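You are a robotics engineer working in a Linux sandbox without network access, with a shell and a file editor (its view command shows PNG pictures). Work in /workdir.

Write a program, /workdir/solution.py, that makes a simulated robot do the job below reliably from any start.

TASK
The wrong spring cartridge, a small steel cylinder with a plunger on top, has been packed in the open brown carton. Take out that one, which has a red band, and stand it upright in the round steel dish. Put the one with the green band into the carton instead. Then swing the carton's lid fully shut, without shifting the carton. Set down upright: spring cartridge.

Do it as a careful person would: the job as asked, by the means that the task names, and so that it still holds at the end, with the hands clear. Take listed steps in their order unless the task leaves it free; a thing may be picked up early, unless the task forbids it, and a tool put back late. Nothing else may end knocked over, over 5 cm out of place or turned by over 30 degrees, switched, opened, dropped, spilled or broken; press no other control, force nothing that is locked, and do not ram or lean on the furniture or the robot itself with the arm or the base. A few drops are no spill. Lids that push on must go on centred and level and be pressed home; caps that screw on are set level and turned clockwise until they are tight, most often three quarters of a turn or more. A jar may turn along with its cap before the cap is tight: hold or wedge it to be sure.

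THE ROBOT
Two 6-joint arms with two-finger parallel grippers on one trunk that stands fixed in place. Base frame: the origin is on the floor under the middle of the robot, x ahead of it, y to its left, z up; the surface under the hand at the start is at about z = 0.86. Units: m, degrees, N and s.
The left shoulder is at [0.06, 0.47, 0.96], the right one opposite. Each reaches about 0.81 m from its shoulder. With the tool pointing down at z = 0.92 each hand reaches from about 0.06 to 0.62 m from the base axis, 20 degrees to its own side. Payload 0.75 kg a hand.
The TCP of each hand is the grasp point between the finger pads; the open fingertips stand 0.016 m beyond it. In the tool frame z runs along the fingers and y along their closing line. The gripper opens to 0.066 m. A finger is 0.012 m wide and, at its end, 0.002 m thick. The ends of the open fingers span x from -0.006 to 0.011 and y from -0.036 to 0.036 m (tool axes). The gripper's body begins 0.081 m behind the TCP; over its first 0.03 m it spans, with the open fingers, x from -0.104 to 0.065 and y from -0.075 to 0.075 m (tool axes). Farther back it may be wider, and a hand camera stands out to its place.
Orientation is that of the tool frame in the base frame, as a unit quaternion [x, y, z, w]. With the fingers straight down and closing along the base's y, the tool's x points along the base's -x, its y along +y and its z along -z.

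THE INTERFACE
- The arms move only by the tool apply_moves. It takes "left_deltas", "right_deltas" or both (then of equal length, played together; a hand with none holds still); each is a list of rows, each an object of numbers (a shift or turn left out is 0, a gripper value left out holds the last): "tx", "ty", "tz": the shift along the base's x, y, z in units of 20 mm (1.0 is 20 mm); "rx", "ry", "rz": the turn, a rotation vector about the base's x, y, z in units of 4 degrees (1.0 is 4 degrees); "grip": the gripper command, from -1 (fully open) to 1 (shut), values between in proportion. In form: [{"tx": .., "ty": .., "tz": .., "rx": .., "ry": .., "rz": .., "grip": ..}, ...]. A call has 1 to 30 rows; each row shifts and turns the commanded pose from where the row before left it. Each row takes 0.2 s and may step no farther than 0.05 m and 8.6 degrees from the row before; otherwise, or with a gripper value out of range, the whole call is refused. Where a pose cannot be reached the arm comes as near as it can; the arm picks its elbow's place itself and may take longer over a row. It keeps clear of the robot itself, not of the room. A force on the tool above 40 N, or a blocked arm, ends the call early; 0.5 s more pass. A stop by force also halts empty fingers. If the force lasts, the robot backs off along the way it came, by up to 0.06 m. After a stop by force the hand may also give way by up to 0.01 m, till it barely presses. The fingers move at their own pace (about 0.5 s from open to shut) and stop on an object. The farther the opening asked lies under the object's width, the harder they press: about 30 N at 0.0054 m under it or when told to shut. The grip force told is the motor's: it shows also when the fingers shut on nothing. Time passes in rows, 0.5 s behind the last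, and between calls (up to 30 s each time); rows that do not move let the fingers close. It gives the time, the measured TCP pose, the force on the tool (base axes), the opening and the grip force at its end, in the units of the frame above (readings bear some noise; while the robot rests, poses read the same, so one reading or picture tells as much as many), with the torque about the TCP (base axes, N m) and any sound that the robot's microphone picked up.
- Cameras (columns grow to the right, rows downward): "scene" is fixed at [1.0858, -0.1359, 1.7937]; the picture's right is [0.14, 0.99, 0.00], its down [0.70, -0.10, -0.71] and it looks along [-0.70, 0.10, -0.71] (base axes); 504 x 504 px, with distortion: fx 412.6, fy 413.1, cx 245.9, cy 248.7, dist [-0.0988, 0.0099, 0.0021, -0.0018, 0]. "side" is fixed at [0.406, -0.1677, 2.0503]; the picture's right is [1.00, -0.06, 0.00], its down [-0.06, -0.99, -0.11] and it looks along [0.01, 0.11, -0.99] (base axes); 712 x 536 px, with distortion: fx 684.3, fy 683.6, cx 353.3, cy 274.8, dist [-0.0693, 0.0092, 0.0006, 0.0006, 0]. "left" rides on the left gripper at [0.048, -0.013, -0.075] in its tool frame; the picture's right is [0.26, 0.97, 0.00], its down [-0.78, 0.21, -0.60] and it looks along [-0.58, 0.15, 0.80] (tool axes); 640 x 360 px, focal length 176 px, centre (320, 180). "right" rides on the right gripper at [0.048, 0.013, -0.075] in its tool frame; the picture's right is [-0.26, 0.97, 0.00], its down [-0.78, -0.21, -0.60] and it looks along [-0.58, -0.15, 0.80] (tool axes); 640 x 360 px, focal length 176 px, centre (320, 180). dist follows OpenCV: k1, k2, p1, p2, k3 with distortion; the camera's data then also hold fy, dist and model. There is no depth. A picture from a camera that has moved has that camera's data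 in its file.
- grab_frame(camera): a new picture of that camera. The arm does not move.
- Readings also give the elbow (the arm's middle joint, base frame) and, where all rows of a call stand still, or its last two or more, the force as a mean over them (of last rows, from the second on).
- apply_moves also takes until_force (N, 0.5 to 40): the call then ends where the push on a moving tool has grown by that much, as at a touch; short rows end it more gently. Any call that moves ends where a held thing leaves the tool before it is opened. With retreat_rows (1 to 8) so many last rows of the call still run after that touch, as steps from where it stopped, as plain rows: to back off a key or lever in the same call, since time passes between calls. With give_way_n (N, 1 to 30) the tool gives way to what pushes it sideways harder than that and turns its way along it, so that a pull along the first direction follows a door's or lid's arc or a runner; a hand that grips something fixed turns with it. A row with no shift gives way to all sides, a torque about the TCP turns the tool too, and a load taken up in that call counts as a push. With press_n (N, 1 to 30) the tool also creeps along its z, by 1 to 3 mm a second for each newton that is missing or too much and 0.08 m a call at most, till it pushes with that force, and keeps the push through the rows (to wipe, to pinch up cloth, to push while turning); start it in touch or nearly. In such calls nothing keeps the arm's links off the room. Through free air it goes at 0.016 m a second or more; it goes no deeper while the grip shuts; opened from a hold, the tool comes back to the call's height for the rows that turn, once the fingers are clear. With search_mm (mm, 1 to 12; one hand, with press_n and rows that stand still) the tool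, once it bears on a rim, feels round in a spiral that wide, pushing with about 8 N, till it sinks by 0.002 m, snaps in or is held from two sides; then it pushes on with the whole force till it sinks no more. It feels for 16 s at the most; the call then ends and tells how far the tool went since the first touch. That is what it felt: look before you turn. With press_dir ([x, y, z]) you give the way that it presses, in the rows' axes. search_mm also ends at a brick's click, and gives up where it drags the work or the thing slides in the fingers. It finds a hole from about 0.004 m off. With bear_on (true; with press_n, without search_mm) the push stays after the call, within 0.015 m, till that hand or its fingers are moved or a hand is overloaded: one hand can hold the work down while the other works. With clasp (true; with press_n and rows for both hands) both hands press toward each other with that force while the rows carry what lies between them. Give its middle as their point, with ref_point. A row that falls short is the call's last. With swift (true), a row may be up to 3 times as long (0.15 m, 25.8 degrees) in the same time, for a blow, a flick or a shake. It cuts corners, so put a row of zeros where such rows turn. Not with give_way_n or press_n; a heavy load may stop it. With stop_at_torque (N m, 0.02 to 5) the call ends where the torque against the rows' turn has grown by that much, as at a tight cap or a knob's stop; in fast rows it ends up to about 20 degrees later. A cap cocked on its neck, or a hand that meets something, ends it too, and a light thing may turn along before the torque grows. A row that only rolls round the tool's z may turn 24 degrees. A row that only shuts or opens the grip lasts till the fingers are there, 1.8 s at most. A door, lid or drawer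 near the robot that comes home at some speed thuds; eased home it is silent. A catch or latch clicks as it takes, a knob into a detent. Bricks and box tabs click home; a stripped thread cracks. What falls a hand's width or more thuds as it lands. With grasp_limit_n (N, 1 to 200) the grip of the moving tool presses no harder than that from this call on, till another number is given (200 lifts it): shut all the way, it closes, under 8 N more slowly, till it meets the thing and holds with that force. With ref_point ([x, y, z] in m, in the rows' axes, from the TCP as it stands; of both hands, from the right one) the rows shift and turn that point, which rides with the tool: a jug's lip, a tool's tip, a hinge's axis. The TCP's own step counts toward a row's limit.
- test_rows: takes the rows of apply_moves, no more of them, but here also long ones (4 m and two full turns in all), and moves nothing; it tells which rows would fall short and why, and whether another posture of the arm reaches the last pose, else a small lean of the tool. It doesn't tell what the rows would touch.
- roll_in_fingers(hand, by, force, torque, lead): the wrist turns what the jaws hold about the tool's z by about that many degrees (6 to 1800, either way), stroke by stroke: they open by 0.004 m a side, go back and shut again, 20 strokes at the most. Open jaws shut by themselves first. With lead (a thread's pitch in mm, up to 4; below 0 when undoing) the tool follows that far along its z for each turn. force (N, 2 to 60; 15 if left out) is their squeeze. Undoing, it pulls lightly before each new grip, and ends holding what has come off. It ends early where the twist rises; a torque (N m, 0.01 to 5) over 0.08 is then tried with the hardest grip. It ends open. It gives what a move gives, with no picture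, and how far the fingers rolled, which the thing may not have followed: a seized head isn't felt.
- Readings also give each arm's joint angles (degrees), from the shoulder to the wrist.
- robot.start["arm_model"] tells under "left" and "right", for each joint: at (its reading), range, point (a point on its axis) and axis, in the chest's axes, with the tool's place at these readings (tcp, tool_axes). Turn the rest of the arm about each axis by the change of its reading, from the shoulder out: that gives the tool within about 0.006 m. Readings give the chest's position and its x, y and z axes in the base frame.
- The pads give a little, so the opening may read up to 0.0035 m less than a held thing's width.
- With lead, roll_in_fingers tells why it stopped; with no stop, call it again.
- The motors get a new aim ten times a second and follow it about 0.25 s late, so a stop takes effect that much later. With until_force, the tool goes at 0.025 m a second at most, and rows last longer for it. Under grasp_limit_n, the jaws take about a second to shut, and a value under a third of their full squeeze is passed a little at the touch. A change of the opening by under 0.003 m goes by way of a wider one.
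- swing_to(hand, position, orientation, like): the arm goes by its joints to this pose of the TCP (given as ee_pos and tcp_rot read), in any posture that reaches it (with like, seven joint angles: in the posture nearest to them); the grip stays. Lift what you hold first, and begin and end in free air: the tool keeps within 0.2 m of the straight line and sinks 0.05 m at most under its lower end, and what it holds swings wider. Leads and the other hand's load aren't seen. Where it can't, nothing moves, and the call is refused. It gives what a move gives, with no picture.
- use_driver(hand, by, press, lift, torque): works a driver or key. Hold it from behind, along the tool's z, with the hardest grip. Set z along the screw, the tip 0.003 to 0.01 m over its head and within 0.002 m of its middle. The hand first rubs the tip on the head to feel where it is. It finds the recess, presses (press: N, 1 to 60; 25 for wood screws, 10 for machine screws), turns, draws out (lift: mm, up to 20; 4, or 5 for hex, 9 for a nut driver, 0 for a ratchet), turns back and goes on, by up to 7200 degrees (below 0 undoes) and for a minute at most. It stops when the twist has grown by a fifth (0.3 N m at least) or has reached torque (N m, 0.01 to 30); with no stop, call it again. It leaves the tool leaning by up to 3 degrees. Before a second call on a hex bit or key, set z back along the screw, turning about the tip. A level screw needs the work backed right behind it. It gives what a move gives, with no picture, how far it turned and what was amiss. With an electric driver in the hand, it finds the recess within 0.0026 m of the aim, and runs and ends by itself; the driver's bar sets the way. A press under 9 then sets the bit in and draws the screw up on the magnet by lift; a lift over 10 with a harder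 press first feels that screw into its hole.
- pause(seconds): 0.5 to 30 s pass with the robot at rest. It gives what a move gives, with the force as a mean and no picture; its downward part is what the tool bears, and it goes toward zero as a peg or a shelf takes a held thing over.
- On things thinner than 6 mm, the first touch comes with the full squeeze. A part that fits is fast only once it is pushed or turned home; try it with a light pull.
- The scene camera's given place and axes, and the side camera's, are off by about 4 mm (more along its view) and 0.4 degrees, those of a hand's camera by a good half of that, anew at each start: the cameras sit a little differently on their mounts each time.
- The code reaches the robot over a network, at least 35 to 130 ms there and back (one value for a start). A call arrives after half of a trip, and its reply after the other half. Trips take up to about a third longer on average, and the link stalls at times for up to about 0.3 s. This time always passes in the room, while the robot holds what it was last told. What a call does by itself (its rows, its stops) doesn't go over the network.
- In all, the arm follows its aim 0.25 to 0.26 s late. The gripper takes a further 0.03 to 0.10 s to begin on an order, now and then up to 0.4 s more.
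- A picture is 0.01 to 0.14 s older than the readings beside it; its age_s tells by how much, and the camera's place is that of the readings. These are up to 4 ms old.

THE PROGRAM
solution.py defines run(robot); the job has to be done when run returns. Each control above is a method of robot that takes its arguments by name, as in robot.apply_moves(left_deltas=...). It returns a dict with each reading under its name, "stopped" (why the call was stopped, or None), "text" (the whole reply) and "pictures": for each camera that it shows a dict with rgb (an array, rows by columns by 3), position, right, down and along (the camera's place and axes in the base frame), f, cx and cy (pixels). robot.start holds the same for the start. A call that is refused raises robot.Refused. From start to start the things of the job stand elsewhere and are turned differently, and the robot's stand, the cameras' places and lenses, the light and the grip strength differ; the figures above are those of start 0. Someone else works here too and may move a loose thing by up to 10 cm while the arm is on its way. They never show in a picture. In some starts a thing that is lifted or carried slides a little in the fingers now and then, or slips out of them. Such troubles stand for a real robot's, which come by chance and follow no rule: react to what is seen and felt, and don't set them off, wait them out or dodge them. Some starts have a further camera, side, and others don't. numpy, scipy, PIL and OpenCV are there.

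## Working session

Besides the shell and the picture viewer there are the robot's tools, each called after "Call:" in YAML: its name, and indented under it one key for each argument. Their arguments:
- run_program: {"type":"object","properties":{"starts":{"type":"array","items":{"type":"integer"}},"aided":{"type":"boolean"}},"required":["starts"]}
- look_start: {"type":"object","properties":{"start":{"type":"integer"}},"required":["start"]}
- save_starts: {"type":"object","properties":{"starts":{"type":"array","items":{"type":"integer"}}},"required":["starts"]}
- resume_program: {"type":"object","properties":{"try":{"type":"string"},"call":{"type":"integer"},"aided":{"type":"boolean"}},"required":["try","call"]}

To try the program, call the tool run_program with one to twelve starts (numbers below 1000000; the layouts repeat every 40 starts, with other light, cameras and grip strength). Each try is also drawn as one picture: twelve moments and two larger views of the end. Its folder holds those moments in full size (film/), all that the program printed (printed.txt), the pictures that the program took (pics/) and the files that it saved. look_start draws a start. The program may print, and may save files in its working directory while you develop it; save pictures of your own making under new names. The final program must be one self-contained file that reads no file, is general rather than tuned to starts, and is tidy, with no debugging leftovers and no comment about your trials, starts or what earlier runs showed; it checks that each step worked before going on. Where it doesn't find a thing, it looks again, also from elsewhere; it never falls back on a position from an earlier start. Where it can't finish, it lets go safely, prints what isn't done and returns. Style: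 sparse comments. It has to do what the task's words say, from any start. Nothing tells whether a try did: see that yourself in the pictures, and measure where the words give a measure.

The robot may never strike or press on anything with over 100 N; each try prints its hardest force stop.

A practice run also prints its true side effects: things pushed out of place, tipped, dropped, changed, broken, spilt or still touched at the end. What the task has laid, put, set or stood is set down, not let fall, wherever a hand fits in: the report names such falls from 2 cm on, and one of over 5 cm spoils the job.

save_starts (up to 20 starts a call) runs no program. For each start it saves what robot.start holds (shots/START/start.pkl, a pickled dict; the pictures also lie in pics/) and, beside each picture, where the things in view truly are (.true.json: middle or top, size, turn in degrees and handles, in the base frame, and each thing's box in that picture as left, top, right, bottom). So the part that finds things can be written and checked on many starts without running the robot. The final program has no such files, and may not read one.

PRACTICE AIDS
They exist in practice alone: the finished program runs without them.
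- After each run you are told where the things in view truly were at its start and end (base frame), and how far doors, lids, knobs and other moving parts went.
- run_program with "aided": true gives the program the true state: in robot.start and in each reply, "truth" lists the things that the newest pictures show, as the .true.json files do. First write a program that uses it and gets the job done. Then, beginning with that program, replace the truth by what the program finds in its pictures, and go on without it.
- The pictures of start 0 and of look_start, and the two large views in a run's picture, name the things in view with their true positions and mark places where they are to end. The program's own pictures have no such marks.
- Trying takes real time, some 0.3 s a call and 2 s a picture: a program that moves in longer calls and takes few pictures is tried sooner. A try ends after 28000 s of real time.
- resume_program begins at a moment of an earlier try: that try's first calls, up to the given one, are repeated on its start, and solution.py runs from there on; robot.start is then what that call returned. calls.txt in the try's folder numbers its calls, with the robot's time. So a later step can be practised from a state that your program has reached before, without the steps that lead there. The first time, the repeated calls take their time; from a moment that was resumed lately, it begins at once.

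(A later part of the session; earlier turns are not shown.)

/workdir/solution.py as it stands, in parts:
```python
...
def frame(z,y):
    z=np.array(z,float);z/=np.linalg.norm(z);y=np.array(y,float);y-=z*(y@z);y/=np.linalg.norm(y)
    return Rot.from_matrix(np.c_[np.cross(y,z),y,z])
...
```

```bash
cd /workdir; cat > head.py <<'E'
import numpy as np, pickle
from scipy.spatial.transform import Rotation as Rot
LOG=[]
def pose(r,h): return np.array(r[h+'_ee_pos']),Rot.from_quat(r[h+'_tcp_rot'])
def rows(p0,R0,p1,R1,step=0.04,ang=8,grip=None):
    d=p1-p0; w=(R1*R0.inv()).as_rotvec(degrees=True)
    n=max(1,int(np.ceil(max(np.linalg.norm(d)/step,np.linalg.norm(w)/ang))))
    row=dict(zip(('tx','ty','tz','rx','ry','rz'),map(float,np.r_[d/n/0.02,w/n/4])))
    if grip is not None: row['grip']=grip
    return [dict(row) for _ in range(n)]
def TR(az,lean,flip=0):
    return Rot.from_euler('z',az,degrees=True)*Rot.from_euler('y',180-lean,degrees=True)*Rot.from_euler('z',180*flip,degrees=True)
def thing(r,n,k=0):
    l=[t for t in r['truth'] if t['name']==n]
    return l[k] if len(l)>k else {}
def run(robot):
    last=dict(robot.start)
    def go(h,p,R,grip=None,step=0.04,quiet=False,**kw):
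        p=np.array(p,float)
        rs=rows(*pose(last,h),p,R,grip=grip,step=step)+[{},{}]
        for i in range(0,len(rs),30):
            r=robot.apply_moves(**{h+'_deltas':rs[i:i+30]},**kw)
            if r['stopped']: break
        q,Q=pose(r,h)
        last.update(r)
        tail=r['text'].split('\n')
        extra=[t for t in tail if not t.startswith(('t:','left','right','chest'))]
        if not quiet: print(h[0],p.round(3),'err',((q-p)*1000).round(1),(Q*R.inv()).as_rotvec(degrees=True).round(1),r['stopped'],r[h+'_wrist_force'],r[h+'_joint angles'],r[h+'_finger_gap'],extra)
        return r
    def snap(*cs):
        for c in cs:
            r=robot.grab_frame(camera=c); r['state']={k:v for k,v in last.items() if k!='pictures'}; LOG.append(r)
        return r
    try:
        body(robot,last,go,snap)
    finally:
        pickle.dump(LOG,open('log.pkl','wb'))
E
cp head.py solution.py; cat >> solution.py <<'E'
def body(robot,last,go,snap):
    c=np.array(thing(robot.start,'parts carton')['centre']);H=c+[0,0.083,0.058]
    def show():
        r=snap('side');print('   lid',thing(r,'carton lid').get('now'),'flap',thing(r,'carton tuck flap').get('now'),thing(r,'parts carton')['centre'],thing(r,'parts carton')['yaw'])
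    def P(a,r=0.14,off=0.004,x=-0.03):
        a=np.radians(a);return H+[x,0,0]+r*np.array([0,-np.cos(a),np.sin(a)])+off*np.array([0,np.sin(a),np.cos(a)])
    def tip(p,R,**k): return go('left',p-0.016*R.as_matrix()[:,2],R,**k)
    R=TR(-55,45)
    tip(P(130)+[-0.05,0.05,0.06],R,grip=1)
    tip(P(125),R)
    for a in (110,100,90): tip(P(a),R,step=0.02)
    show()
    tip(P(105),R);show()
    for a in (90,75,60): tip(P(a),R,step=0.02)
    show()
    tip(P(80),R);show()
    for a in (60,45,30): tip(P(a),R,step=0.02)
    show()
    tip(P(50),R);show();snap('scene')
    for a in (30,20,15,10,5,2,0,-2):
        tip(P(a),R,step=0.01);show()
    snap('scene')
    tip(P(30),R);show();snap('scene')
    robot.pause(seconds=5);show()
E
```

```text
(no output)
```

Call:
run_program:
  starts: [7]
  aided: true

```text
start 7: the program ran to its end; ended at 41 s after 43 calls; force stops 0; side effects: none; picture: runs/007_start7/film.png
truly, at the start (base frame, m): spring cartridge middle [0.45, 0.051, 0.876], turned -90.0 degrees; dish top [0.453, -0.201, 0.874], turned 6.0 degrees; spring cartridge middle [0.315, -0.242, 0.873], turned 52.0 degrees; parts carton middle [0.45, 0.05, 0.916], turned 0.0 degrees; carton lid middle [0.45, 0.161, 1.054], turned to 110.1 degrees (shut 0.0, open 175.0); carton tuck flap middle [0.45, 0.177, 1.128], turned to -4.0 degrees (shut -4.0, open 35.0); lifting lever middle [0.579, 0.321, 1.044], turned to 0.0 degrees (shut 0.0, open 30.0); gauge zero key middle [0.579, 0.385, 0.985], slid to -0.0 (shut 0.0, open 0.002); gauge spindle middle [0.589, 0.385, 0.998], slid to -0.0 (shut 0.0, open 0.03); cartridge plunger middle [0.315, -0.242, 0.892], slid to -0.0 (shut 0.0, open 0.009); height gauge middle [0.615, 0.385, 0.967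], turned -90.0 degrees; steel parts dish middle [0.453, -0.201, 0.881], turned 6.0 degrees; counting scale middle [0.61, 0.57, 0.886], turned -90.0 degrees; tester power switch middle [0.528, 0.72, 0.895], turned to -35.0 degrees (shut -35.0, open 35.0); bagged timing belt middle [0.627, -0.458, 0.865], turned 6.0 degrees
truly, at the end (base frame, m): dish top [0.453, -0.201, 0.874], turned 6.0 degrees; spring cartridge middle [0.315, -0.242, 0.873], turned 52.0 degrees; parts carton middle [0.449, 0.053, 0.916], turned 0.0 degrees; carton lid middle [0.449, 0.052, 0.972], turned to -0.0 degrees (shut 0.0, open 175.0); steel parts dish middle [0.453, -0.201, 0.881], turned 6.0 degrees; cartridge plunger middle [0.315, -0.242, 0.892], slid to -0.0 (shut 0.0, open 0.009); bagged adjusting bolt middle [0.673, -0.088, 0.865], turned -7.0 degrees; long adjusting screw middle [0.658, -0.156, 0.866], turned -33.0 degrees; lifting lever middle [0.579, 0.321, 1.044], turned to 0.0 degrees (shut 0.0, open 30.0); bagged guide strips middle [0.706, -0.031, 0.864], turned 14.0 degrees; short adjusting bolt middle [0.658, -0.164, 0.864], turned -25.0 degrees; round spring post middle [0.678, -0.134, 0.862], turned -174.0 degrees; short adjusting bolt middle [0.64, -0.19, 0.863], turned -112.0 degrees; round spring post middle [0.692, -0.121, 0.862], turned 171.0 degrees; long adjusting screw middle [0.678, -0.14, 0.863], turned -173.0 degrees; hex spring post middle [0.646, -0.196, 0.863], turned -109.0 degrees
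truly, parts that move: carton lid turns from 0 (shut) to 175 (open) degrees: 110.1 at the start, -0 to 110.1 on the way, -0 at the end; carton tuck flap turns from -4 (shut) to 35 (open) degrees: -4 at the start, -4 to 0.7 on the way, -0.6 at the end; lifting lever turns from 0 (shut) to 30 (open) degrees: 0 at the start, 0 to 0 on the way, 0 at the end; gauge zero key slides from 0 (shut) to 2 (open) mm: -0 at the start, -0 to -0 on the way, -0 at the end; gauge spindle slides from 0 (shut) to 30 (open) mm: -0 at the start, -0 to -0 on the way, -0 at the end; cartridge plunger slides from 0 (shut) to 9 (open) mm: -0 at the start, -0 to -0 on the way, -0 at the end; tester power switch turns from -35 (shut) to 35 (open) degrees: -35 at the start, -35 to -35 on the way, -35 at the end
13.4] 0.0 []
   lid 61.0 flap -4.0 [0.45, 0.05, 0.916] 0.0
l [0.414 0.122 1.124] err [ 6.2 -7.5 -7.5] [0.1 0.6 0.1] None [10.4, -10.5, 3.4] [40.7, 1.9, 0.0, 88.0, 13.9, 47.5, -19.4] 0.0 []
   lid 61.0 flap -4.0 [0.45, 0.05, 0.916] 0.0
l [0.414 0.076 1.109] err [-6.3  7.2  8.2] [-0.5 -0.3 -0.2] None [-11.2, 11.8, -7.4] [45.5, 3.7, 0.0, 86.1, 9.7, 45.5, -13.7] 0.0 []
l [0.414 0.046 1.087] err [ 0.6  1.6 -1.1] [ 0.2 -0.4  0.2] None [-11.7, 14.0, -7.3] [48.5, 10.0, 0.0, 83.4, 6.2, 41.8, -9.4] 0.0 []
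l [0.414 0.023 1.059] err [-0.4 -0.5 -0.4] [ 0.3  0.2 -0.1] None [-12.0, 14.8, -5.6] [50.6, 14.3, 0.0, 82.5, 5.1, 38.8, -7.4] 0.0 []
   lid 30.2 flap -4.0 [0.45, 0.05, 0.916] 0.0
l [0.414 0.055 1.095] err [  4.3  -7.1 -13.9] [0.8 0.7 0.3] None [11.7, -14.3, 2.8] [48.0, 11.0, 0.0, 82.4, 7.1, 43.0, -10.0] 0.0 []
   lid 30.0 flap -4.0 [0.45, 0.05, 0.916] 0.0
l [0.414 0.023 1.059] err [-3.1  4.6 22.3] [-1.4 -1.4 -0.4] None [1.9, -0.7, 5.9] [50.4, 11.8, 0.0, 82.7, 5.4, 38.7, -7.8] 0.0 []
   lid 30.0 flap -4.0 [0.45, 0.05, 0.916] 0.0
l [0.414 0.012 1.037] err [ 0.6  0.4 -0.3] [-0.2 -0.2  0.2] None [2.6, -1.1, 7.5] [51.4, 16.4, 0.0, 84.0, 4.4, 34.5, -6.1] 0.0 []
   lid 15.2 flap -4.0 [0.45, 0.05, 0.916] 0.0
l [0.414 0.008 1.025] err [-0.6 -0.2  0.1] [0.1 0.1 0.1] None [2.5, -1.8, 7.0] [51.9, 17.6, 0.0, 84.1, 3.8, 33.7, -5.3] 0.0 []
   lid 3.9 flap -3.8 [0.45, 0.05, 0.916] 0.0
l [0.414 0.005 1.014] err [ 0.9 -0.3 -0.2] [0.2 0.1 0.2] None [2.2, -2.0, 7.8] [52.0, 18.7, 0.0, 84.8, 3.7, 31.9, -5.3] 0.0 []
   lid 3.9 flap -3.8 [0.45, 0.05, 0.916] 0.0
l [0.414 0.003 1.002] err [-0.4  0.3 -0.7] [-0.3 -0.1 -0.1] None [3.4, -3.5, 5.9] [52.2, 19.2, 0.0, 86.8, 4.4, 28.9, -5.9] 0.0 []
   lid 3.8 flap -3.7 [0.45, 0.05, 0.916] 0.0
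l [0.414 0.002 0.994] err [-0.5  0.6  2.2] [-0.1 -0.   0. ] None [-3.7, 6.0, 4.4] [52.2, 19.5, 0.0, 87.0, 4.3, 28.5, -5.8] 0.0 []
   lid 2.2 flap 0.7 [0.45, 0.05, 0.916] 0.0
l [0.414 0.002 0.989] err [ 1.2 -0.9  2.2] [-0.3 -0.2  0. ] None [1.7, -0.4, 9.4] [52.2, 20.2, 0.0, 87.1, 4.3, 27.6, -5.8] 0.0 ['heard: thud']
   lid -0.0 flap -0.6 [0.45, 0.05, 0.916] 0.0
l [0.414 0.002 0.984] err [ 1.3 -2.5  6.7] [-1.  -0.6 -0.1] None [0.7, -0.2, 8.1] [52.2, 20.2, 0.0, 87.6, 5.0, 26.2, -6.5] 0.0 []
   lid -0.0 flap -0.6 [0.45, 0.05, 0.916] 0.0
l [0.414 0.023 1.059] err [ -1.8   0.6 -38.9] [ 3.5  2.7 -0.4] None [-1.2, -0.7, -9.2] [50.6, 17.0, 0.0, 84.0, 5.2, 38.7, -7.7] 0.0 []
   lid -0.0 flap None [0.449, 0.053, 0.916] 0.0
   lid -0.0 flap None [0.449, 0.053, 0.916] 0.0
```

```bash
cd /workdir; head -14 runs/007_start7/printed.txt
```

```text
l [0.364 0.285 1.15 ] err [-1.9  1.1  3.4] [-0.4 -0.5  0.2] None [0.2, 0.6, 7.3] [17.1, -24.2, 0.0, 107.5, 29.8, 61.4, -44.0] 0.0 []
l [0.414 0.226 1.098] err [-1.7  0.4 -8.2] [ 0.4  1.2 -0.3] None [-12.1, 7.0, -6.3] [25.1, -10.3, 0.0, 106.5, 28.8, 48.0, -42.6] 0.0 []
l [0.414 0.194 1.116] err [1.6 0.9 0.7] [ 0.1 -0.2  0.3] None [-12.2, 8.0, -9.6] [30.5, -8.1, 0.0, 99.6, 22.5, 48.4, -33.3] 0.0 []
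l [0.414 0.171 1.122] err [ 0.7  0.2 -0.4] [-0.3 -0.  -0.2] None [-12.3, 8.8, -9.7] [33.8, -5.8, 0.0, 96.1, 20.3, 48.5, -29.2] 0.0 []
l [0.414 0.146 1.125] err [-0.6 -0.4 -0.6] [ 0.5 -0.1 -0.1] None [-11.4, 10.5, -9.0] [37.7, -3.1, 0.0, 92.3, 15.9, 48.5, -23.5] 0.0 []
   lid 90.3 flap -4.0 [0.45, 0.05, 0.916] 0.0
l [0.414 0.182 1.12 ] err [ 4.5 -6.  -8. ] [0.3 0.9 0. ] None [13.5, -9.4, 6.1] [32.6, -5.3, 0.0, 97.1, 21.3, 48.5, -30.6] 0.0 []
   lid 90.3 flap -4.0 [0.45, 0.05, 0.916] 0.0
l [0.414 0.146 1.125] err [-5.2  5.2  7.5] [-0.3 -0.7  0.1] None [-11.3, 9.4, -7.5] [37.2, -4.9, 0.0, 93.4, 16.6, 48.4, -24.1] 0.0 []
l [0.414 0.11  1.122] err [-0.2  1.4 -0.6] [ 0.1 -0.3 -0.1] None [-11.6, 11.9, -7.1] [41.9, 1.0, 0.0, 88.3, 12.4, 47.1, -18.2] 0.0 []
l [0.414 0.076 1.109] err [ 0.5 -0.2 -0.9] [ 0.2  0.2 -0. ] None [-10.8, 12.5, -8.0] [45.6, 6.1, 0.0, 84.3, 9.4, 45.7, -13.4] 0.0 []
   lid 61.0 flap -4.0 [0.45, 0.05, 0.916] 0.0
l [0.414 0.122 1.124] err [ 6.2 -7.5 -7.5] [0.1 0.6 0.1] None [10.4, -10.5, 3.4] [40.7, 1.9, 0.0, 88.0, 13.9, 47.5, -19.4] 0.0 []
   lid 61.0 flap -4.0 [0.45, 0.05, 0.916] 0.0
```

View /workdir/runs/007_start7/film.png

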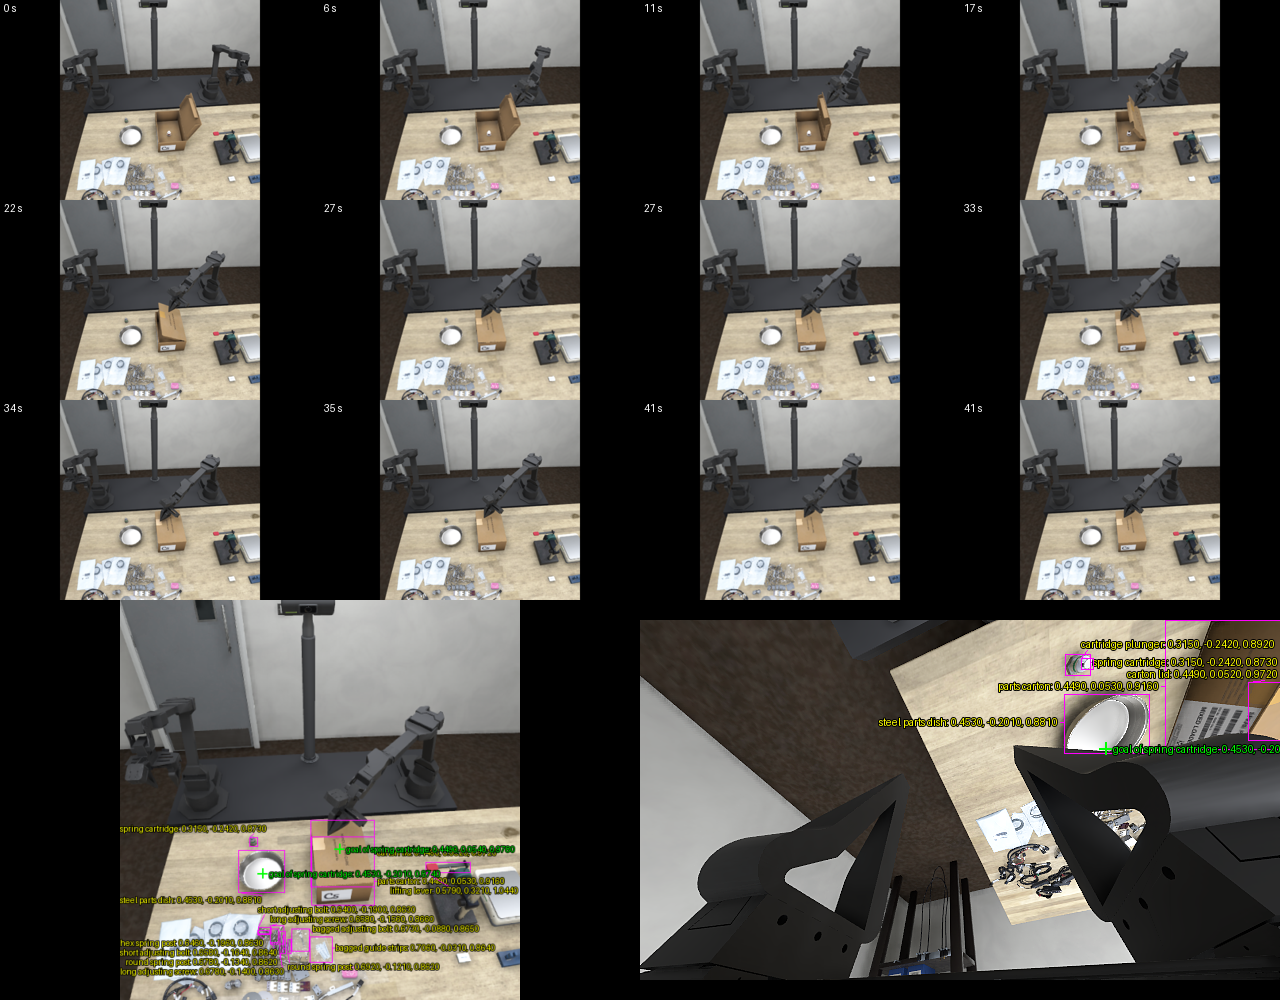

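```bash
cd /workdir; cp head.py solution.py; cat >> solution.py <<'E'
def body(robot,last,go,snap):
    h='right'
    cmd=list(pose(robot.start,h))
    def mv(p,R,n=0,step=0.04,tag='',**kw):
        p=np.array(p,float)
        r=robot.apply_moves(right_deltas=rows(cmd[0],cmd[1],p,R,step=step),**kw)
        cmd[:]=p,R
        rep(r,'move '+tag)
        for i in range(n): rep(robot.pause(seconds=1),'   p')
        return r
    def rep(r,tag):
        q,Q=pose(r,h)
        print(tag,r['t'],q,((q-cmd[0])*1000).round(1),(Q*cmd[1].inv()).as_rotvec(degrees=True).round(1),r['stopped'],r['right_wrist_force'],[t for t in r['text'].split('\n') if not t.startswith(('t:','left','right','chest'))])
    R=TR(0,0)
    mv([0.42,-0.45,1.0],R,4)
    mv([0.42,-0.45,0.93],R,4)
    mv([0.42,-0.45,0.96],R,4)
    mv([0.425,-0.45,0.96],R,2,tag='+5x')
    mv([0.425,-0.445,0.96],R,2,tag='+5y')
    mv([0.42,-0.45,0.96],R,2,tag='-5xy')
    mv([0.42,-0.45,0.90],R,2)
    r=mv([0.42,-0.45,0.86],R,2,step=0.004,until_force=4,tag='touch')
    mv([0.42,-0.45,0.89],R,2,tag='+30')
    mv([0.42,-0.45,0.83],R,2,step=0.004,until_force=2,tag='touch')
    mv([0.42,-0.45,0.86],R,2,tag='+30')
    mv([0.42,-0.45,0.82],R,2,step=0.004,tag='push')
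    mv([0.42,-0.45,0.88],R,2,tag='+60')
E
```

```text
(no output)
```

Call:
run_program:
  starts: [7]
  aided: true

```text
start 7: the program ran to its end; ended at 66 s after 45 calls; force stops 0; side effects: none; picture: runs/008_start7/film.png
truly, at the start (base frame, m): spring cartridge middle [0.45, 0.051, 0.876], turned -90.0 degrees; dish top [0.453, -0.201, 0.874], turned 6.0 degrees; spring cartridge middle [0.315, -0.242, 0.873], turned 52.0 degrees; parts carton middle [0.45, 0.05, 0.916], turned 0.0 degrees; carton lid middle [0.45, 0.161, 1.054], turned to 110.1 degrees (shut 0.0, open 175.0); carton tuck flap middle [0.45, 0.177, 1.128], turned to -4.0 degrees (shut -4.0, open 35.0); lifting lever middle [0.579, 0.321, 1.044], turned to 0.0 degrees (shut 0.0, open 30.0); gauge zero key middle [0.579, 0.385, 0.985], slid to -0.0 (shut 0.0, open 0.002); gauge spindle middle [0.589, 0.385, 0.998], slid to -0.0 (shut 0.0, open 0.03); cartridge plunger middle [0.315, -0.242, 0.892], slid to -0.0 (shut 0.0, open 0.009); height gauge middle [0.615, 0.385, 0.967], turned -90.0 degrees; steel parts dish middle [0.453, -0.201, 0.881], turned 6.0 degrees; counting scale middle [0.61, 0.57, 0.886], turned -90.0 degrees; tester power switch middle [0.528, 0.72, 0.895], turned to -35.0 degrees (shut -35.0, open 35.0); bagged timing belt middle [0.627, -0.458, 0.865], turned 6.0 degrees
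truly, at the end (base frame, m): spring cartridge middle [0.45, 0.051, 0.876], turned -90.0 degrees; dish top [0.453, -0.201, 0.874], turned 6.0 degrees; spring cartridge middle [0.315, -0.242, 0.873], turned 52.0 degrees; parts carton middle [0.45, 0.05, 0.916], turned 0.0 degrees; carton lid middle [0.45, 0.161, 1.054], turned to 110.1 degrees (shut 0.0, open 175.0); bagged timing belt middle [0.627, -0.458, 0.865], turned 6.0 degrees; cartridge plunger middle [0.315, -0.242, 0.892], slid to -0.0 (shut 0.0, open 0.009); bagged timing belt middle [0.62, -0.33, 0.865], turned 16.0 degrees; steel parts dish middle [0.453, -0.201, 0.881], turned 6.0 degrees; bagged timing belt middle [0.659, -0.377, 0.863], turned -22.0 degrees; bagged timing belt top middle [0.681, -0.46, 0.863], turned to 0.0 degrees (shut 0.0, open 70.0); bagged timing belt middle [0.616, -0.258, 0.867], turned -11.0 degrees; bagged timing belt top middle [0.667, -0.316, 0.863], turned to 0.0 degrees (shut 0.0, open 70.0); bagged timing belt top middle [0.703, -0.399, 0.862], turned to 0.0 degrees (shut 0.0, open 70.0); bagged timing belt top middle [0.668, -0.264, 0.866], turned to 0.0 degrees (shut 0.0, open 70.0); bagged timing belt top middle [0.736, -0.449, 0.862], turned to -0.0 degrees (shut 0.0, open 70.0)
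truly, parts that move: carton lid turns from 0 (shut) to 175 (open) degrees: 110.1 at the start, 110.1 to 110.1 on the way, 110.1 at the end; carton tuck flap turns from -4 (shut) to 35 (open) degrees: -4 at the start, -4 to -4 on the way, -4 at the end; lifting lever turns from 0 (shut) to 30 (open) degrees: 0 at the start, 0 to 0 on the way, 0 at the end; gauge zero key slides from 0 (shut) to 2 (open) mm: -0 at the start, -0 to -0 on the way, -0 at the end; gauge spindle slides from 0 (shut) to 30 (open) mm: -0 at the start, -0 to -0 on the way, -0 at the end; cartridge plunger slides from 0 (shut) to 9 (open) mm: -0 at the start, -0 to -0 on the way, -0 at the end; tester power switch turns from -35 (shut) to 35 (open) degrees: -35 at the start, -35 to -35 on the way, -35 at the end; bagged timing belt top turns from 0 (shut) to 70 (open) degrees: 0 at the start, 0 to 0 on the way, 0 at the end
7, -0.1, 7.1] []
   p 38.0 [ 0.4186 -0.4498  0.9024] [-1.4  0.2  2.4] [ 0.1 -0.5 -0.1] None [0.3, 0.4, 5.9] []
move touch 40.5 [ 0.4191 -0.45    0.8775] [-0.9  0.  17.5] [-0.1 -0.7 -0.2] stopped in row 9 (right hand): the force on the tool changed by as much as was asked; the commanded pose now lies on the row's line, as far along as the tool got [-0.2, -1.1, -1.3] ["stopped in row 9 (right hand): the force on the tool changed by as much as was asked; the commanded pose now lies on the row's line, as far along as the tool got"]
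   p 42.0 [ 0.4166 -0.4502  0.8777] [-3.4 -0.2 17.7] [-0.1  0.2 -0.1] None [-7.3, -0.9, -2.3] []
   p 43.6 [ 0.4168 -0.4501  0.8778] [-3.2 -0.1 17.8] [-0.1  0.2 -0.1] None [-6.2, -1.8, -2.8] []
move +30 44.5 [ 0.4132 -0.4502  0.8973] [-6.8 -0.2  7.3] [-0.2  1.7 -0.1] None [0.1, 0.4, -10.2] []
   p 46.0 [ 0.4143 -0.45    0.8987] [-5.7  0.   8.7] [-0.2  1.6 -0.1] None [-0.7, 1.2, -9.5] []
   p 47.6 [ 0.4146 -0.4503  0.8994] [-5.4 -0.3  9.4] [-0.2  1.5 -0.1] None [0.3, -0.2, -8.4] []
move touch 48.5 [ 0.416  -0.4496  0.8994] [-4.   0.4 69.4] [-0.1  1.1 -0.1] stopped in row 2 (right hand): the force on the tool changed by as much as was asked; the commanded pose now lies on the row's line, as far along as the tool got [4.0, 0.8, 2.0] ["stopped in row 2 (right hand): the force on the tool changed by as much as was asked; the commanded pose now lies on the row's line, as far along as the tool got"]
   p 50.1 [ 0.418  -0.4497  0.8986] [-2.   0.3 68.6] [ 0.1  0.5 -0.1] None [9.6, 1.5, 1.5] []
   p 51.7 [ 0.4177 -0.4498  0.8984] [-2.3  0.2 68.4] [ 0.1  0.5 -0.1] None [8.4, 0.4, 1.8] []
move +30 52.5 [ 0.4141 -0.4503  0.9175] [-5.9 -0.3 57.5] [ 0.   1.6 -0.1] None [-0.4, 0.9, -9.4] []
   p 54.0 [ 0.4146 -0.4501  0.9184] [-5.4 -0.1 58.4] [ 0.   1.5 -0.2] None [-0.7, -0.1, -9.2] []
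   p 55.6 [ 0.415  -0.4503  0.9193] [-5.  -0.3 59.3] [ 0.   1.4 -0.2] None [1.6, 0.9, -7.9] []
move push 58.3 [ 0.4193 -0.4502  0.8955] [-0.7 -0.2 75.5] [ 0.1 -0.8 -0.2] None [2.4, 0.7, 6.2] []
   p 59.9 [ 0.419  -0.4503  0.8949] [-1.  -0.3 74.9] [ 0.2 -0.7 -0.2] None [1.7, 0.6, 7.1] []
   p 61.5 [ 0.4187 -0.4503  0.8945] [-1.3 -0.3 74.5] [ 0.2 -0.7 -0.2] None [1.2, 0.6, 6.1] []
move +60 62.4 [ 0.4147 -0.4501  0.9377] [-5.3 -0.1 57.7] [ 0.1  1.6 -0.1] None [-0.9, -0.4, -10.4] []
   p 64.0 [ 0.4152 -0.4502  0.939 ] [-4.8 -0.2 59. ] [ 0.1  1.5 -0.1] None [-0.3, 0.7, -9.9] []
   p 65.5 [ 0.4156 -0.4502  0.9394] [-4.4 -0.2 59.4] [ 0.1  1.4 -0.1] None [1.4, 1.0, -8.3] []
```

```bash
cd /workdir; head -24 $(ls -d runs/* | tail -1)/printed.txt
```

```text
move  1.7 [ 0.419  -0.451   1.0022] [-1.  -1.   2.2] [-0.2 -0.5 -0. ] None [1.9, -0.2, 8.2] []
   p 3.3 [ 0.4194 -0.45    1.0011] [-0.6  0.   1.1] [ 0.1 -0.5  0. ] None [1.4, 0.7, 6.2] []
   p 4.8 [ 0.4192 -0.45    1.0006] [-0.8  0.   0.6] [ 0.1 -0.5  0. ] None [1.4, 0.8, 6.0] []
   p 6.4 [ 0.4189 -0.4502  1.0002] [-1.1 -0.2  0.2] [ 0.1 -0.5  0. ] None [0.3, -0.3, 5.8] []
   p 8.0 [ 0.4188 -0.4502  0.9998] [-1.2 -0.2 -0.2] [ 0.1 -0.5  0. ] None [0.1, 1.0, 4.6] []
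move  8.9 [ 0.4199 -0.4503  0.9342] [-0.1 -0.3  4.2] [ 0.1 -0.6 -0.1] None [2.6, -0.4, 6.6] []
   p 10.5 [ 0.4196 -0.4503  0.9328] [-0.4 -0.3  2.8] [ 0.1 -0.6  0. ] None [2.6, -1.4, 6.8] []
   p 12.1 [ 0.4194 -0.4503  0.9324] [-0.6 -0.3  2.4] [ 0.1 -0.5  0. ] None [1.0, -0.3, 5.7] []
   p 13.6 [ 0.4192 -0.4501  0.932 ] [-0.8 -0.1  2. ] [ 0.1 -0.5  0. ] None [0.2, -0.1, 4.6] []
   p 15.2 [ 0.419  -0.4501  0.9316] [-1.  -0.1  1.6] [ 0.1 -0.5  0. ] None [-0.1, 0.3, 4.5] []
move  16.0 [ 0.4159 -0.4502  0.9456] [ -4.1  -0.2 -14.4] [0.  1.7 0. ] None [-0.2, 0.3, -9.2] []
   p 17.5 [ 0.4164 -0.45    0.9468] [ -3.6   0.  -13.2] [0.  1.7 0. ] None [0.7, 1.0, -9.6] []
   p 19.1 [ 0.4165 -0.4502  0.9475] [ -3.5  -0.2 -12.5] [0.  1.6 0. ] None [0.5, -1.2, -8.2] []
   p 20.6 [ 0.4172 -0.4502  0.9479] [ -2.8  -0.2 -12.1] [0.  1.5 0. ] None [1.6, 0.3, -7.6] []
   p 22.2 [ 0.4174 -0.4502  0.9484] [ -2.6  -0.2 -11.6] [0.  1.4 0. ] None [3.0, -1.3, -6.2] []
move +5x 23.0 [ 0.421  -0.4499  0.9528] [-4.   0.1 -7.2] [0.  0.7 0. ] None [-9.0, -1.0, -6.3] []
   p 24.5 [ 0.4215 -0.4499  0.9533] [-3.5  0.1 -6.7] [0.  0.6 0. ] None [-7.6, -0.3, -5.9] []
   p 26.1 [ 0.4219 -0.4498  0.9536] [-3.1  0.2 -6.4] [0.  0.6 0. ] None [-5.2, -0.3, -5.4] []
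move +5y 26.9 [ 0.4219 -0.4463  0.9537] [-3.1 -1.3 -6.3] [0.  0.5 0. ] None [-8.0, -1.0, -5.7] []
   p 28.4 [ 0.4222 -0.4462  0.9541] [-2.8 -1.2 -5.9] [0.  0.5 0. ] None [-6.4, -0.6, -4.3] []
   p 30.0 [ 0.4226 -0.4462  0.9543] [-2.4 -1.2 -5.7] [0.  0.3 0. ] None [-5.8, -0.4, -4.3] []
move -5xy 30.8 [ 0.4203 -0.449   0.9522] [ 0.3  1.  -7.8] [ 0.   0.9 -0.1] None [14.6, 2.1, 0.7] []
   p 32.3 [ 0.4199 -0.4492  0.9521] [-0.1  0.8 -7.9] [ 0.   0.9 -0.1] None [12.8, 1.6, 1.5] []
   p 33.9 [ 0.4195 -0.4492  0.9521] [-0.5  0.8 -7.9] [ 0.   0.9 -0.1] None [11.8, 1.3, -0.2] []
```

```bash
mkdir -p /workdir/src; cd /workdir; cat > src/a_base.py <<'E'
"""Swap the spring cartridge in the carton for the right one, then shut the lid."""
import itertools

import cv2
import numpy as np
from scipy.optimize import least_squares, minimize
from scipy.spatial.transform import Rotation

TABLE = 0.86
UP = np.array([0.0, 0.0, 1.0])

# Carton: half length, half width, height, card thickness, lid length. The hinge is on its +y side.
HX, HY, HIGH, CARD, LID = 0.121, 0.083, 0.112, 0.003, 0.166
DISH_RADIUS, DISH_HIGH, DISH_FLOOR = 0.074, 0.042, 0.003
# Cartridge: (radius, from, to) of foot, body and plunger along its axis.
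PARTS = ((0.014, 0.0, 0.006), (0.011, 0.006, 0.027), (0.0055, 0.027, 0.040))

SHOULDER = {'left': np.array([0.06, 0.47, 0.96]), 'right': np.array([0.06, -0.47, 0.96])}
UPPER_ARM, FOREARM, WRIST, TIP, MAX_GAP = 0.3058, 0.3, 0.2, 0.016, 0.066


class Failed(Exception):
    pass


def unit(v):
    return v / np.maximum(np.linalg.norm(v, axis=-1, keepdims=True), 1e-9)


def turn(axis, degrees):
    return Rotation.from_euler(axis, degrees, degrees=True).as_matrix()


def tool_axes(yaw, lean):
    """Fingers down and closing level; lean > 0 swings the tips out toward the heading yaw."""
    yaw, lean = np.broadcast_arrays(yaw, lean)
    angles = np.stack([yaw, 180.0 - lean], -1)
    return Rotation.from_euler('ZY', angles, degrees=True).as_matrix()


E
cat > src/c_plan.py <<'E'
def box_points(low, high, step=9):
    axes = [np.linspace(a, b, int(np.ceil((b - a) / step)) + 1) for a, b in zip(low, high)]
    grid = np.stack(np.meshgrid(*axes, indexing='ij'), -1)
    outer = sum(np.isin(grid[..., k], (low[k], high[k])) * 1 for k in range(3))
    return grid[outer >= 2]


def hand_points(gap, hand='right'):
    """Points on the edges of the gripper, in its tool frame."""
    side = 1 if hand == 'right' else -1
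    parts = [box_points((-18, -75, -101), (18, 75, -75)),
             box_points((-38, -20, -135), (28, 20, -92), 15),
             box_points((-65, -12, -135), (-38, 12, -116)),
             box_points((-22, -30, -215), (22, 30, -135), 25),
             box_points((-8, -8, -8), (8, 8, 8)) @ turn('y', -36).T + (54, 13 * side, -83),
             box_points((-21, -21, -13), (21, 21, 13)) @ turn('y', 25).T + (-83, 0, -117)]
    for z, low, high, thick in ((-58, -29, 26, 27), (-42, -26, 26, 25), (-14, -15, 16, 14), (16, -4, 8, 2)):
        parts.append([(x, s * (gap * 500 + y), z) for x in (low, high) for y in (0, thick) for s in (-1, 1)])
    return np.vstack(parts) / 1000


def box_distance(*beyond):
    outside = np.sqrt(sum(np.maximum(b, 0) ** 2 for b in beyond))
    return outside + np.minimum(np.maximum.reduce(beyond), 0)


def clearance(points, world):
    """Least distance of each set of points from the carton, its lid, the dish and a placed cartridge."""
    x, y, yaw, lid = world['carton']
    x, y, z = np.moveaxis((points - (x, y, TABLE)) @ turn('z', yaw), -1, 0)
    x = np.abs(x)
    gap = box_distance(np.abs(box_distance(x - HX, np.abs(y) - HY) + 0.002) - 0.002, z - HIGH)
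    cos, sin = np.cos(np.radians(lid)), np.sin(np.radians(lid))
    along = (z - HIGH) * sin - (y - HY) * cos
    inward = -(z - HIGH) * cos - (y - HY) * sin
    gap = np.minimum(gap, box_distance(x - HX, np.abs(along - LID / 2) - LID / 2, np.abs(inward) - CARD))
    flaps = np.abs(inward - 0.012) - 0.012
    gap = np.minimum(gap, box_distance(x - 0.072, np.abs(along - 0.161) - CARD, flaps))
    gap = np.minimum(gap, box_distance(np.abs(x - 0.115) - CARD, np.abs(along - 0.085) - 0.068, flaps))
    if world.get('dish') is not None:
        radius = np.linalg.norm(points[..., :2] - world['dish'], axis=-1)
        gap = np.minimum(gap, box_distance(np.abs(radius - DISH_RADIUS + 0.006) - 0.006, z - DISH_HIGH))
    return gap.min(-1)


def arm_margin(hand, position, axes):
    """How far the arm stays inside its reach and its joints' ranges (m; 10 degrees count as 0.01)."""
    z = axes[..., 2]
    wrist = position - WRIST * z - SHOULDER[hand]
    span = np.linalg.norm(wrist, axis=-1, keepdims=True)
    out = unit(wrist * (1, 1, 0))
    bend = (UPPER_ARM ** 2 + span ** 2 - FOREARM ** 2) / (2 * UPPER_ARM * span)
    rise = np.arcsin(wrist[..., 2:] / span) + np.arccos(np.clip(bend, -1, 1))
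    forearm = unit(wrist - UPPER_ARM * (np.cos(rise) * out + np.sin(rise) * UP))
    hinge = unit(np.cross(forearm, z))
    pitch = np.degrees(np.arccos(np.clip((forearm * z).sum(-1), -1, 1)))
    roll = np.degrees(np.arccos(np.clip((hinge * axes[..., 1]).sum(-1), -1, 1)))
    twist = np.degrees(np.arccos(np.clip((hinge * np.cross(UP, out)).sum(-1), -1, 1)))
    bracket = 0.083 * z - 0.085 * axes[..., 0]
    to_forearm = np.linalg.norm(bracket - np.minimum((bracket * forearm).sum(-1, keepdims=True), 0) * forearm, axis=-1)
    return np.minimum.reduce([0.6 - span[..., 0], (121 - pitch) / 1000, (pitch - 12) / 1000, (166 - roll) / 1000,
                              (80 - twist) / 1000, to_forearm - 0.065])


def rate_poses(poses, world, points, enough=0.025):
    """Rate right-hand poses (x, y, z, yaw, lean) by their clearance; those out of reach rate far lower."""
    axes = tool_axes(poses[:, 3], poses[:, 4])
    margin = arm_margin('right', poses[:, :3], axes)
    rating = np.where(margin < 0, 10 * margin - 0.1, 0.0)
    near = margin > -0.01
    cloud = points @ axes[near].transpose(0, 2, 1) + poses[near, None, :3]
    rating[near] += np.minimum(clearance(cloud, world), enough)
    return rating + 0.1 * np.clip(margin, 0, 0.01)


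def poses_at(spot, yaws, leans):
    """Poses that have the spot between the ends of the pads."""
    yaw, lean = (a.ravel() for a in np.meshgrid(yaws, leans, indexing='ij'))
    return np.c_[spot - tool_axes(yaw, lean) @ PINCH, yaw, lean]


def way_out(pose, world, points, top):
    """Poses from this one up to the height top, each as clear of everything as it can be."""
    path = [pose]
    while path[-1][2] < top:
        last = path[-1]
        across = (0,) if len(path) < 3 else (-0.005, 0, 0.005)
        steps = np.array(list(itertools.product((-0.012, -0.006, -0.003, 0, 0.003, 0.006, 0.012), across,
                                                (0.015,), (-5, 0, 5), (-4, -2, 0, 2, 4))))
        effort = np.abs(steps) @ (0.05, 0.05, 0, 3e-5, 6e-5)
        steps[:, :3] = steps[:, :3] @ turn('z', last[3]).T
        path.append((last + steps)[np.argmax(rate_poses(last + steps, world, points) - effort)])
    return np.array(path)


PINCH = np.array([0.002, 0.0, 0.012])
E
cat > t_plan.py <<'E'
exec(open('src/a_base.py').read()+open('src/c_plan.py').read())
import time
np.set_printoptions(precision=3,suppress=True,linewidth=150)
pts=hand_points(0.05);print(len(pts))
for c in[(0.45,-0.05),(0.5,-0.05),(0.45,0),(0.5,0),(0.45,0.05)]:
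    w={'carton':(*c,0,110),'dish':None}
    t=time.time()
    P=poses_at(np.array([c[0],c[1]+0.001,0.863+0.018]),np.arange(-150,151,5),np.arange(-40,41,2))
    r=rate_poses(P,w,pts)-abs(P[:,4])*5e-5
    p=P[r.argmax()];path=way_out(p,w,pts,1.03)
    print(c,round(time.time()-t,2),p,path[-1],rate_poses(path,w,pts)*1000)
E
python3 t_plan.py
```

```text
296
(0.45, -0.05) 0.25 [  0.45   -0.051   0.893 -90.     -2.   ] [  0.45   -0.051   1.043 -90.    -20.   ] [20.885 26.    26.    26.    26.    26.    26.    25.943 26.    26.    26.   ]
(0.5, -0.05) 0.12 [  0.5    -0.053   0.892 -90.    -10.   ] [  0.5    -0.053   1.042 -95.    -32.   ] [17.495 25.677 26.    25.901 25.961 25.988 25.983 25.947 25.881 26.    26.   ]
(0.45, 0) 0.12 [  0.45   -0.003   0.892 -90.    -12.   ] [  0.45   -0.003   1.042 -90.    -32.   ] [17.699 25.575 26.    26.    25.904 25.945 25.955 25.933 25.881 26.    26.   ]
(0.5, 0) 0.1 [   0.499   -0.004    0.892 -105.     -18.   ] [   0.497    0.008    1.042 -100.     -42.   ] [ 7.187 13.056 20.703 25.881 26.    26.    26.    26.    26.    26.    26.   ]
(0.45, 0.05) 0.09 [   0.448    0.046    0.892 -110.     -18.   ] [   0.452    0.057    1.042 -100.     -42.   ] [ 6.593 11.351 20.483 25.543 26.    25.896 26.    26.    26.    26.    26.   ]
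```

```bash
cd /workdir; sed -i 's/(0.05, 0.05, 0, 3e-5, 6e-5)/(0.04, 0.06, 0, 4e-5, 1.6e-4)/' src/c_plan.py; cat > src/d_arm.py <<'E'
class Arm:
    """One arm. Keeps track of the commanded pose, which the soft joints trail."""

    def __init__(self, robot, hand):
        self.robot, self.hand = robot, hand
        self.read(robot.start)
        self.aim, self.aim_axes = self.position, self.axes

    def read(self, reply):
        self.position = np.array(reply[self.hand + '_ee_pos'], float)
        self.axes = Rotation.from_quat(reply[self.hand + '_tcp_rot']).as_matrix()
        self.gap = reply[self.hand + '_finger_gap']
        self.force = np.array(reply[self.hand + '_wrist_force'], float)

    def follow(self, path, step=0.03, gap=None, settle=2, **options):
        """Command the TCP through (position, axes) pairs. Returns why it stopped early, or None."""
        aims, rows = [(self.aim, self.aim_axes)], []
        for position, axes in path:
            shift = position - aims[-1][0]
            spin = Rotation.from_matrix(axes @ aims[-1][1].T).as_rotvec()
            count = max(1, int(np.ceil(max(np.linalg.norm(shift) / step, np.degrees(np.linalg.norm(spin)) / 7))))
            for _ in range(count):
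                aims.append((aims[-1][0] + shift / count, Rotation.from_rotvec(spin / count).as_matrix() @ aims[-1][1]))
                values = np.r_[shift / 0.02, np.degrees(spin) / 4] / count
                rows.append(dict(zip(('tx', 'ty', 'tz', 'rx', 'ry', 'rz'), values.tolist())))
        aims += aims[-1:] * settle
        rows += [{'tx': 0.0} for _ in range(settle)]
        if gap is not None:
            rows[0]['grip'] = float(np.clip(1 - 2 * gap / MAX_GAP, -1, 1))
        for first in range(0, len(rows), 30):
            reply = self.robot.apply_moves(**{self.hand + '_deltas': rows[first:first + 30]}, **options)
            self.read(reply)
            if reply['stopped']:
                self.aim, self.aim_axes = self.position, self.axes
                return reply['stopped']
        self.aim, self.aim_axes = aims[-1]
        return None

    def grip(self, gap, **options):
        return self.follow([], gap=gap, settle=3, **options)


def as_path(poses):
    return [(pose[:3], tool_axes(pose[3], pose[4])) for pose in poses]


E
cat > src/x_truth.py <<'E'
import pickle
LOG=[]
def thing(r,n):
    return [t for t in r['truth'] if t['name']==n]
def run(robot):
    try: body(robot)
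    finally: pickle.dump(LOG,open('log.pkl','wb'))
def body(robot):
    np.set_printoptions(precision=3,suppress=True,linewidth=150)
    A=Arm(robot,'right');s=robot.start
    def snap(tag,c='right'):
        r=robot.grab_frame(camera=c);r['tag']=tag;r['arm']=(A.position,A.axes,A.gap);LOG.append(r)
        print(tag,A.position,(A.position-A.aim)*1000,A.gap,A.force,[(t['centre'],t['tilt']) for t in thing(r,'spring cartridge')],[t['centre'] for t in thing(r,'parts carton')])
    c=thing(s,'parts carton')[0]['centre']
    w={'carton':(c[0],c[1],0,110),'dish':np.array(thing(s,'dish')[0]['top'][:2])}
    red,green=sorted([np.array(t['centre'][:2]+t['foot_top_z'][:1]) for t in thing(s,'spring cartridge')],key=lambda p:-p[2])
    pts=hand_points(0.05)
    def best(foot,leans):
        P=poses_at(foot+0.018*UP,np.arange(-150,151,5),leans)
        r=rate_poses(P,w,pts)-abs(P[:,4])*5e-5-abs(P[:,3]+90)*1e-5
        path=way_out(P[r.argmax()],w,pts,1.02);print(path[0],r.max());return path
    def go(P,**k):
        st=A.follow(as_path(P),**k)
        if st: print('STOP',st)
    def pick(path,tag):
        go(path[-1:],gap=0.05);snap(tag+'_top')
        go(path[-2:4:-1]);snap(tag+'_mid')
        go(path[4:1:-1]);snap(tag+'_hover')
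        go(path[1::-1],step=0.01);snap(tag+'_low')
        A.grip(0);snap(tag+'_shut')
        go(path[1:]);snap(tag+'_up')
    def place(path,tag):
        go(path[-1:]);snap(tag+'_top')
        go(path[-2:1:-1]);snap(tag+'_hover')
        p=path[0].copy();p[2]-=0.003
        go([path[1],p],step=0.006);snap(tag+'_low')
        A.grip(0.05);snap(tag+'_open')
        go(path[1:]);snap(tag+'_up')
    p=best(red,np.arange(-40,41,2));pick(p,'red')
    place(best(np.r_[w['dish'],0.863],[p[0,4]]),'dish')
    pick(best(green,[p[0,4]]),'green')
    place(p,'box')
E
cat src/a_base.py src/c_plan.py src/d_arm.py src/x_truth.py > solution.py
```

```text
(no output)
```

Call:
run_program:
  starts: [2]
  aided: true

```text
start 2: the program ran to its end; ended at 56 s after 44 calls; force stops 0; side effects: none; picture: runs/009_start2/film.png
truly, at the start (base frame, m): spring cartridge middle [0.45, -0.049, 0.876], turned -90.0 degrees; dish top [0.43, -0.332, 0.874], turned 23.0 degrees; spring cartridge middle [0.419, -0.188, 0.873], turned -140.0 degrees; parts carton middle [0.45, -0.05, 0.916], turned 0.0 degrees; carton lid middle [0.45, 0.061, 1.054], turned to 110.1 degrees (shut 0.0, open 175.0); steel parts dish middle [0.43, -0.332, 0.881], turned 23.0 degrees; tare key middle [0.52, 0.446, 0.888], slid to -0.0 (shut 0.0, open 0.002); sample key middle [0.52, 0.42, 0.888], slid to -0.0 (shut 0.0, open 0.002); gauge zero key middle [0.579, 0.285, 0.985], slid to -0.0 (shut 0.0, open 0.002); gauge spindle middle [0.589, 0.285, 0.998], slid to -0.0 (shut 0.0, open 0.03); tester power switch middle [0.528, 0.62, 0.895], turned to -35.0 degrees (shut -35.0, open 35.0); lifting lever middle [0.579, 0.221, 1.044], turned to 0.0 degrees (shut 0.0, open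 30.0); cartridge plunger middle [0.419, -0.188, 0.892], slid to -0.0 (shut 0.0, open 0.009); counting scale middle [0.61, 0.47, 0.886], turned -90.0 degrees; carton tuck flap middle [0.45, 0.077, 1.128], turned to -4.0 degrees (shut -4.0, open 35.0); bagged timing belt middle [0.62, -0.43, 0.865], turned 16.0 degrees
truly, at the end (base frame, m): spring cartridge middle [0.449, -0.313, 0.887], turned -131.0 degrees; dish top [0.43, -0.332, 0.874], turned 23.0 degrees; spring cartridge middle [0.448, -0.066, 0.876], turned 32.0 degrees; parts carton middle [0.45, -0.05, 0.916], turned 0.0 degrees; carton lid middle [0.45, 0.061, 1.054], turned to 110.2 degrees (shut 0.0, open 175.0); cartridge plunger middle [0.448, -0.066, 0.895], slid to -0.0 (shut 0.0, open 0.009); cartridge plunger middle [0.449, -0.313, 0.906], slid to -0.0 (shut 0.0, open 0.009); carton tuck flap middle [0.45, 0.077, 1.128], turned to -4.0 degrees (shut -4.0, open 35.0); steel parts dish middle [0.43, -0.332, 0.881], turned 23.0 degrees; bagged adjusting bolt middle [0.673, -0.188, 0.865], turned -7.0 degrees; long adjusting screw middle [0.658, -0.256, 0.866], turned -33.0 degrees; short adjusting bolt middle [0.658, -0.264, 0.864], turned -25.0 degrees; short adjusting bolt middle [0.64, -0.29, 0.863], turned -112.0 degrees; round spring post middle [0.678, -0.234, 0.862], turned -174.0 degrees; bagged guide strips middle [0.706, -0.131, 0.864], turned 14.0 degrees; socket screw middle [0.655, -0.278, 0.862], turned 113.0 degrees
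truly, parts that move: carton lid turns from 0 (shut) to 175 (open) degrees: 110.1 at the start, 110.1 to 110.2 on the way, 110.2 at the end; tare key slides from 0 (shut) to 2 (open) mm: -0 at the start, -0 to -0 on the way, -0 at the end; sample key slides from 0 (shut) to 2 (open) mm: -0 at the start, -0 to -0 on the way, -0 at the end; gauge zero key slides from 0 (shut) to 2 (open) mm: -0 at the start, -0 to -0 on the way, -0 at the end; gauge spindle slides from 0 (shut) to 30 (open) mm: -0 at the start, -0 to -0 on the way, -0 at the end; tester power switch turns from -35 (shut) to 35 (open) degrees: -35 at the start, -35 to -35 on the way, -35 at the end; lifting lever turns from 0 (shut) to 30 (open) degrees: 0 at the start, 0 to 0 on the way, 0 at the end; cartridge plunger slides from 0 (shut) to 9 (open) mm: -0 at the start, -0 to -0 on the way, -0 at the end
 0)] [[0.45, -0.05, 0.916]]
dish_hover [ 0.427 -0.335  0.926] [-2.9   -0.482  2.777] 0.019 [2.4 1.5 5.8] [([0.425, -0.322, 0.916], 5), ([0.419, -0.188, 0.873], 0)] [[0.45, -0.05, 0.916]]
dish_low [ 0.428 -0.335  0.897] [-1.6   -0.482  7.477] 0.0187 [ 3.3  0.9 14.7] [([0.427, -0.321, 0.888], 2), ([0.419, -0.188, 0.873], 0)] [[0.45, -0.05, 0.916]]
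dish_open [ 0.429 -0.334  0.897] [-1.3    0.418  7.077] 0.049 [-2.5  0.  12.9] [([0.451, -0.312, 0.887], 1), ([0.419, -0.188, 0.873], 0)] [[0.45, -0.05, 0.916]]
dish_up [ 0.428 -0.335  1.012] [ -2.1    -0.182 -15.423] 0.0496 [ 0.2  0.5 -8.8] [([0.449, -0.313, 0.887], 0), ([0.419, -0.188, 0.873], 0)] [[0.45, -0.05, 0.916]]
[ 0.419 -0.186  0.89  90.    -2.   ] 0.013340255761917129
green_top [ 0.417 -0.193  1.022] [-2.    -1.518 -2.823] 0.0496 [-14.9 -11.7  -7.8] [([0.449, -0.313, 0.887], 0), ([0.419, -0.188, 0.873], 0)] [[0.45, -0.05, 0.916]]
green_mid [ 0.417 -0.193  0.965] [-2.3   -0.918 -0.123] 0.0496 [3.4 2.6 6. ] [([0.449, -0.313, 0.887], 0), ([0.419, -0.188, 0.873], 0)] [[0.45, -0.05, 0.916]]
green_hover [ 0.416 -0.192  0.922] [-2.6   -0.818  2.077] 0.0496 [2.  1.6 6.4] [([0.449, -0.313, 0.887], 0), ([0.419, -0.188, 0.873], 0)] [[0.45, -0.05, 0.916]]
green_low [ 0.418 -0.188  0.891] [-1.    -2.018  1.177] 0.0496 [2.4 2.  6.4] [([0.449, -0.313, 0.887], 0), ([0.419, -0.188, 0.873], 0)] [[0.45, -0.05, 0.916]]
green_shut [ 0.418 -0.188  0.891] [-0.7   -2.118  1.077] 0.0204 [2.3 1.1 8. ] [([0.449, -0.313, 0.887], 0), ([0.416, -0.187, 0.874], 3)] [[0.45, -0.05, 0.916]]
green_up [ 0.418 -0.192  1.004] [ -1.3    -0.418 -20.423] 0.0204 [-1.2  0.  -8.8] [([0.449, -0.313, 0.887], 0), ([0.415, -0.191, 0.988], 5)] [[0.45, -0.05, 0.916]]
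box_top [ 0.45  -0.112  1.023] [-0.4   -0.582 -5.223] 0.0197 [-21.5 -19.9 -12.1] [([0.449, -0.313, 0.887], 0), ([0.449, -0.126, 1.006], 6)] [[0.45, -0.05, 0.916]]
box_hover [ 0.448 -0.053  0.923] [-2.    -1.882 -0.123] 0.0197 [3.3 2.5 5.7] [([0.449, -0.313, 0.887], 0), ([0.448, -0.068, 0.906], 6)] [[0.45, -0.05, 0.916]]
box_low [ 0.447 -0.051  0.893] [-2.6    0.618  2.777] 0.0197 [14.9 16.3 16.5] [([0.449, -0.313, 0.887], 0), ([0.448, -0.066, 0.876], 1)] [[0.45, -0.05, 0.916]]
box_open [ 0.447 -0.051  0.889] [-2.9    0.118 -0.623] 0.0496 [3.5 4.7 5.4] [([0.449, -0.313, 0.887], 0), ([0.448, -0.066, 0.876], 0)] [[0.45, -0.05, 0.916]]
box_up [ 0.451 -0.107  1.004] [  1.      4.018 -23.423] 0.0496 [18.1 17.2  2.6] [([0.449, -0.313, 0.887], 0), ([0.448, -0.066, 0.876], 0)] [[0.45, -0.05, 0.916]]
```

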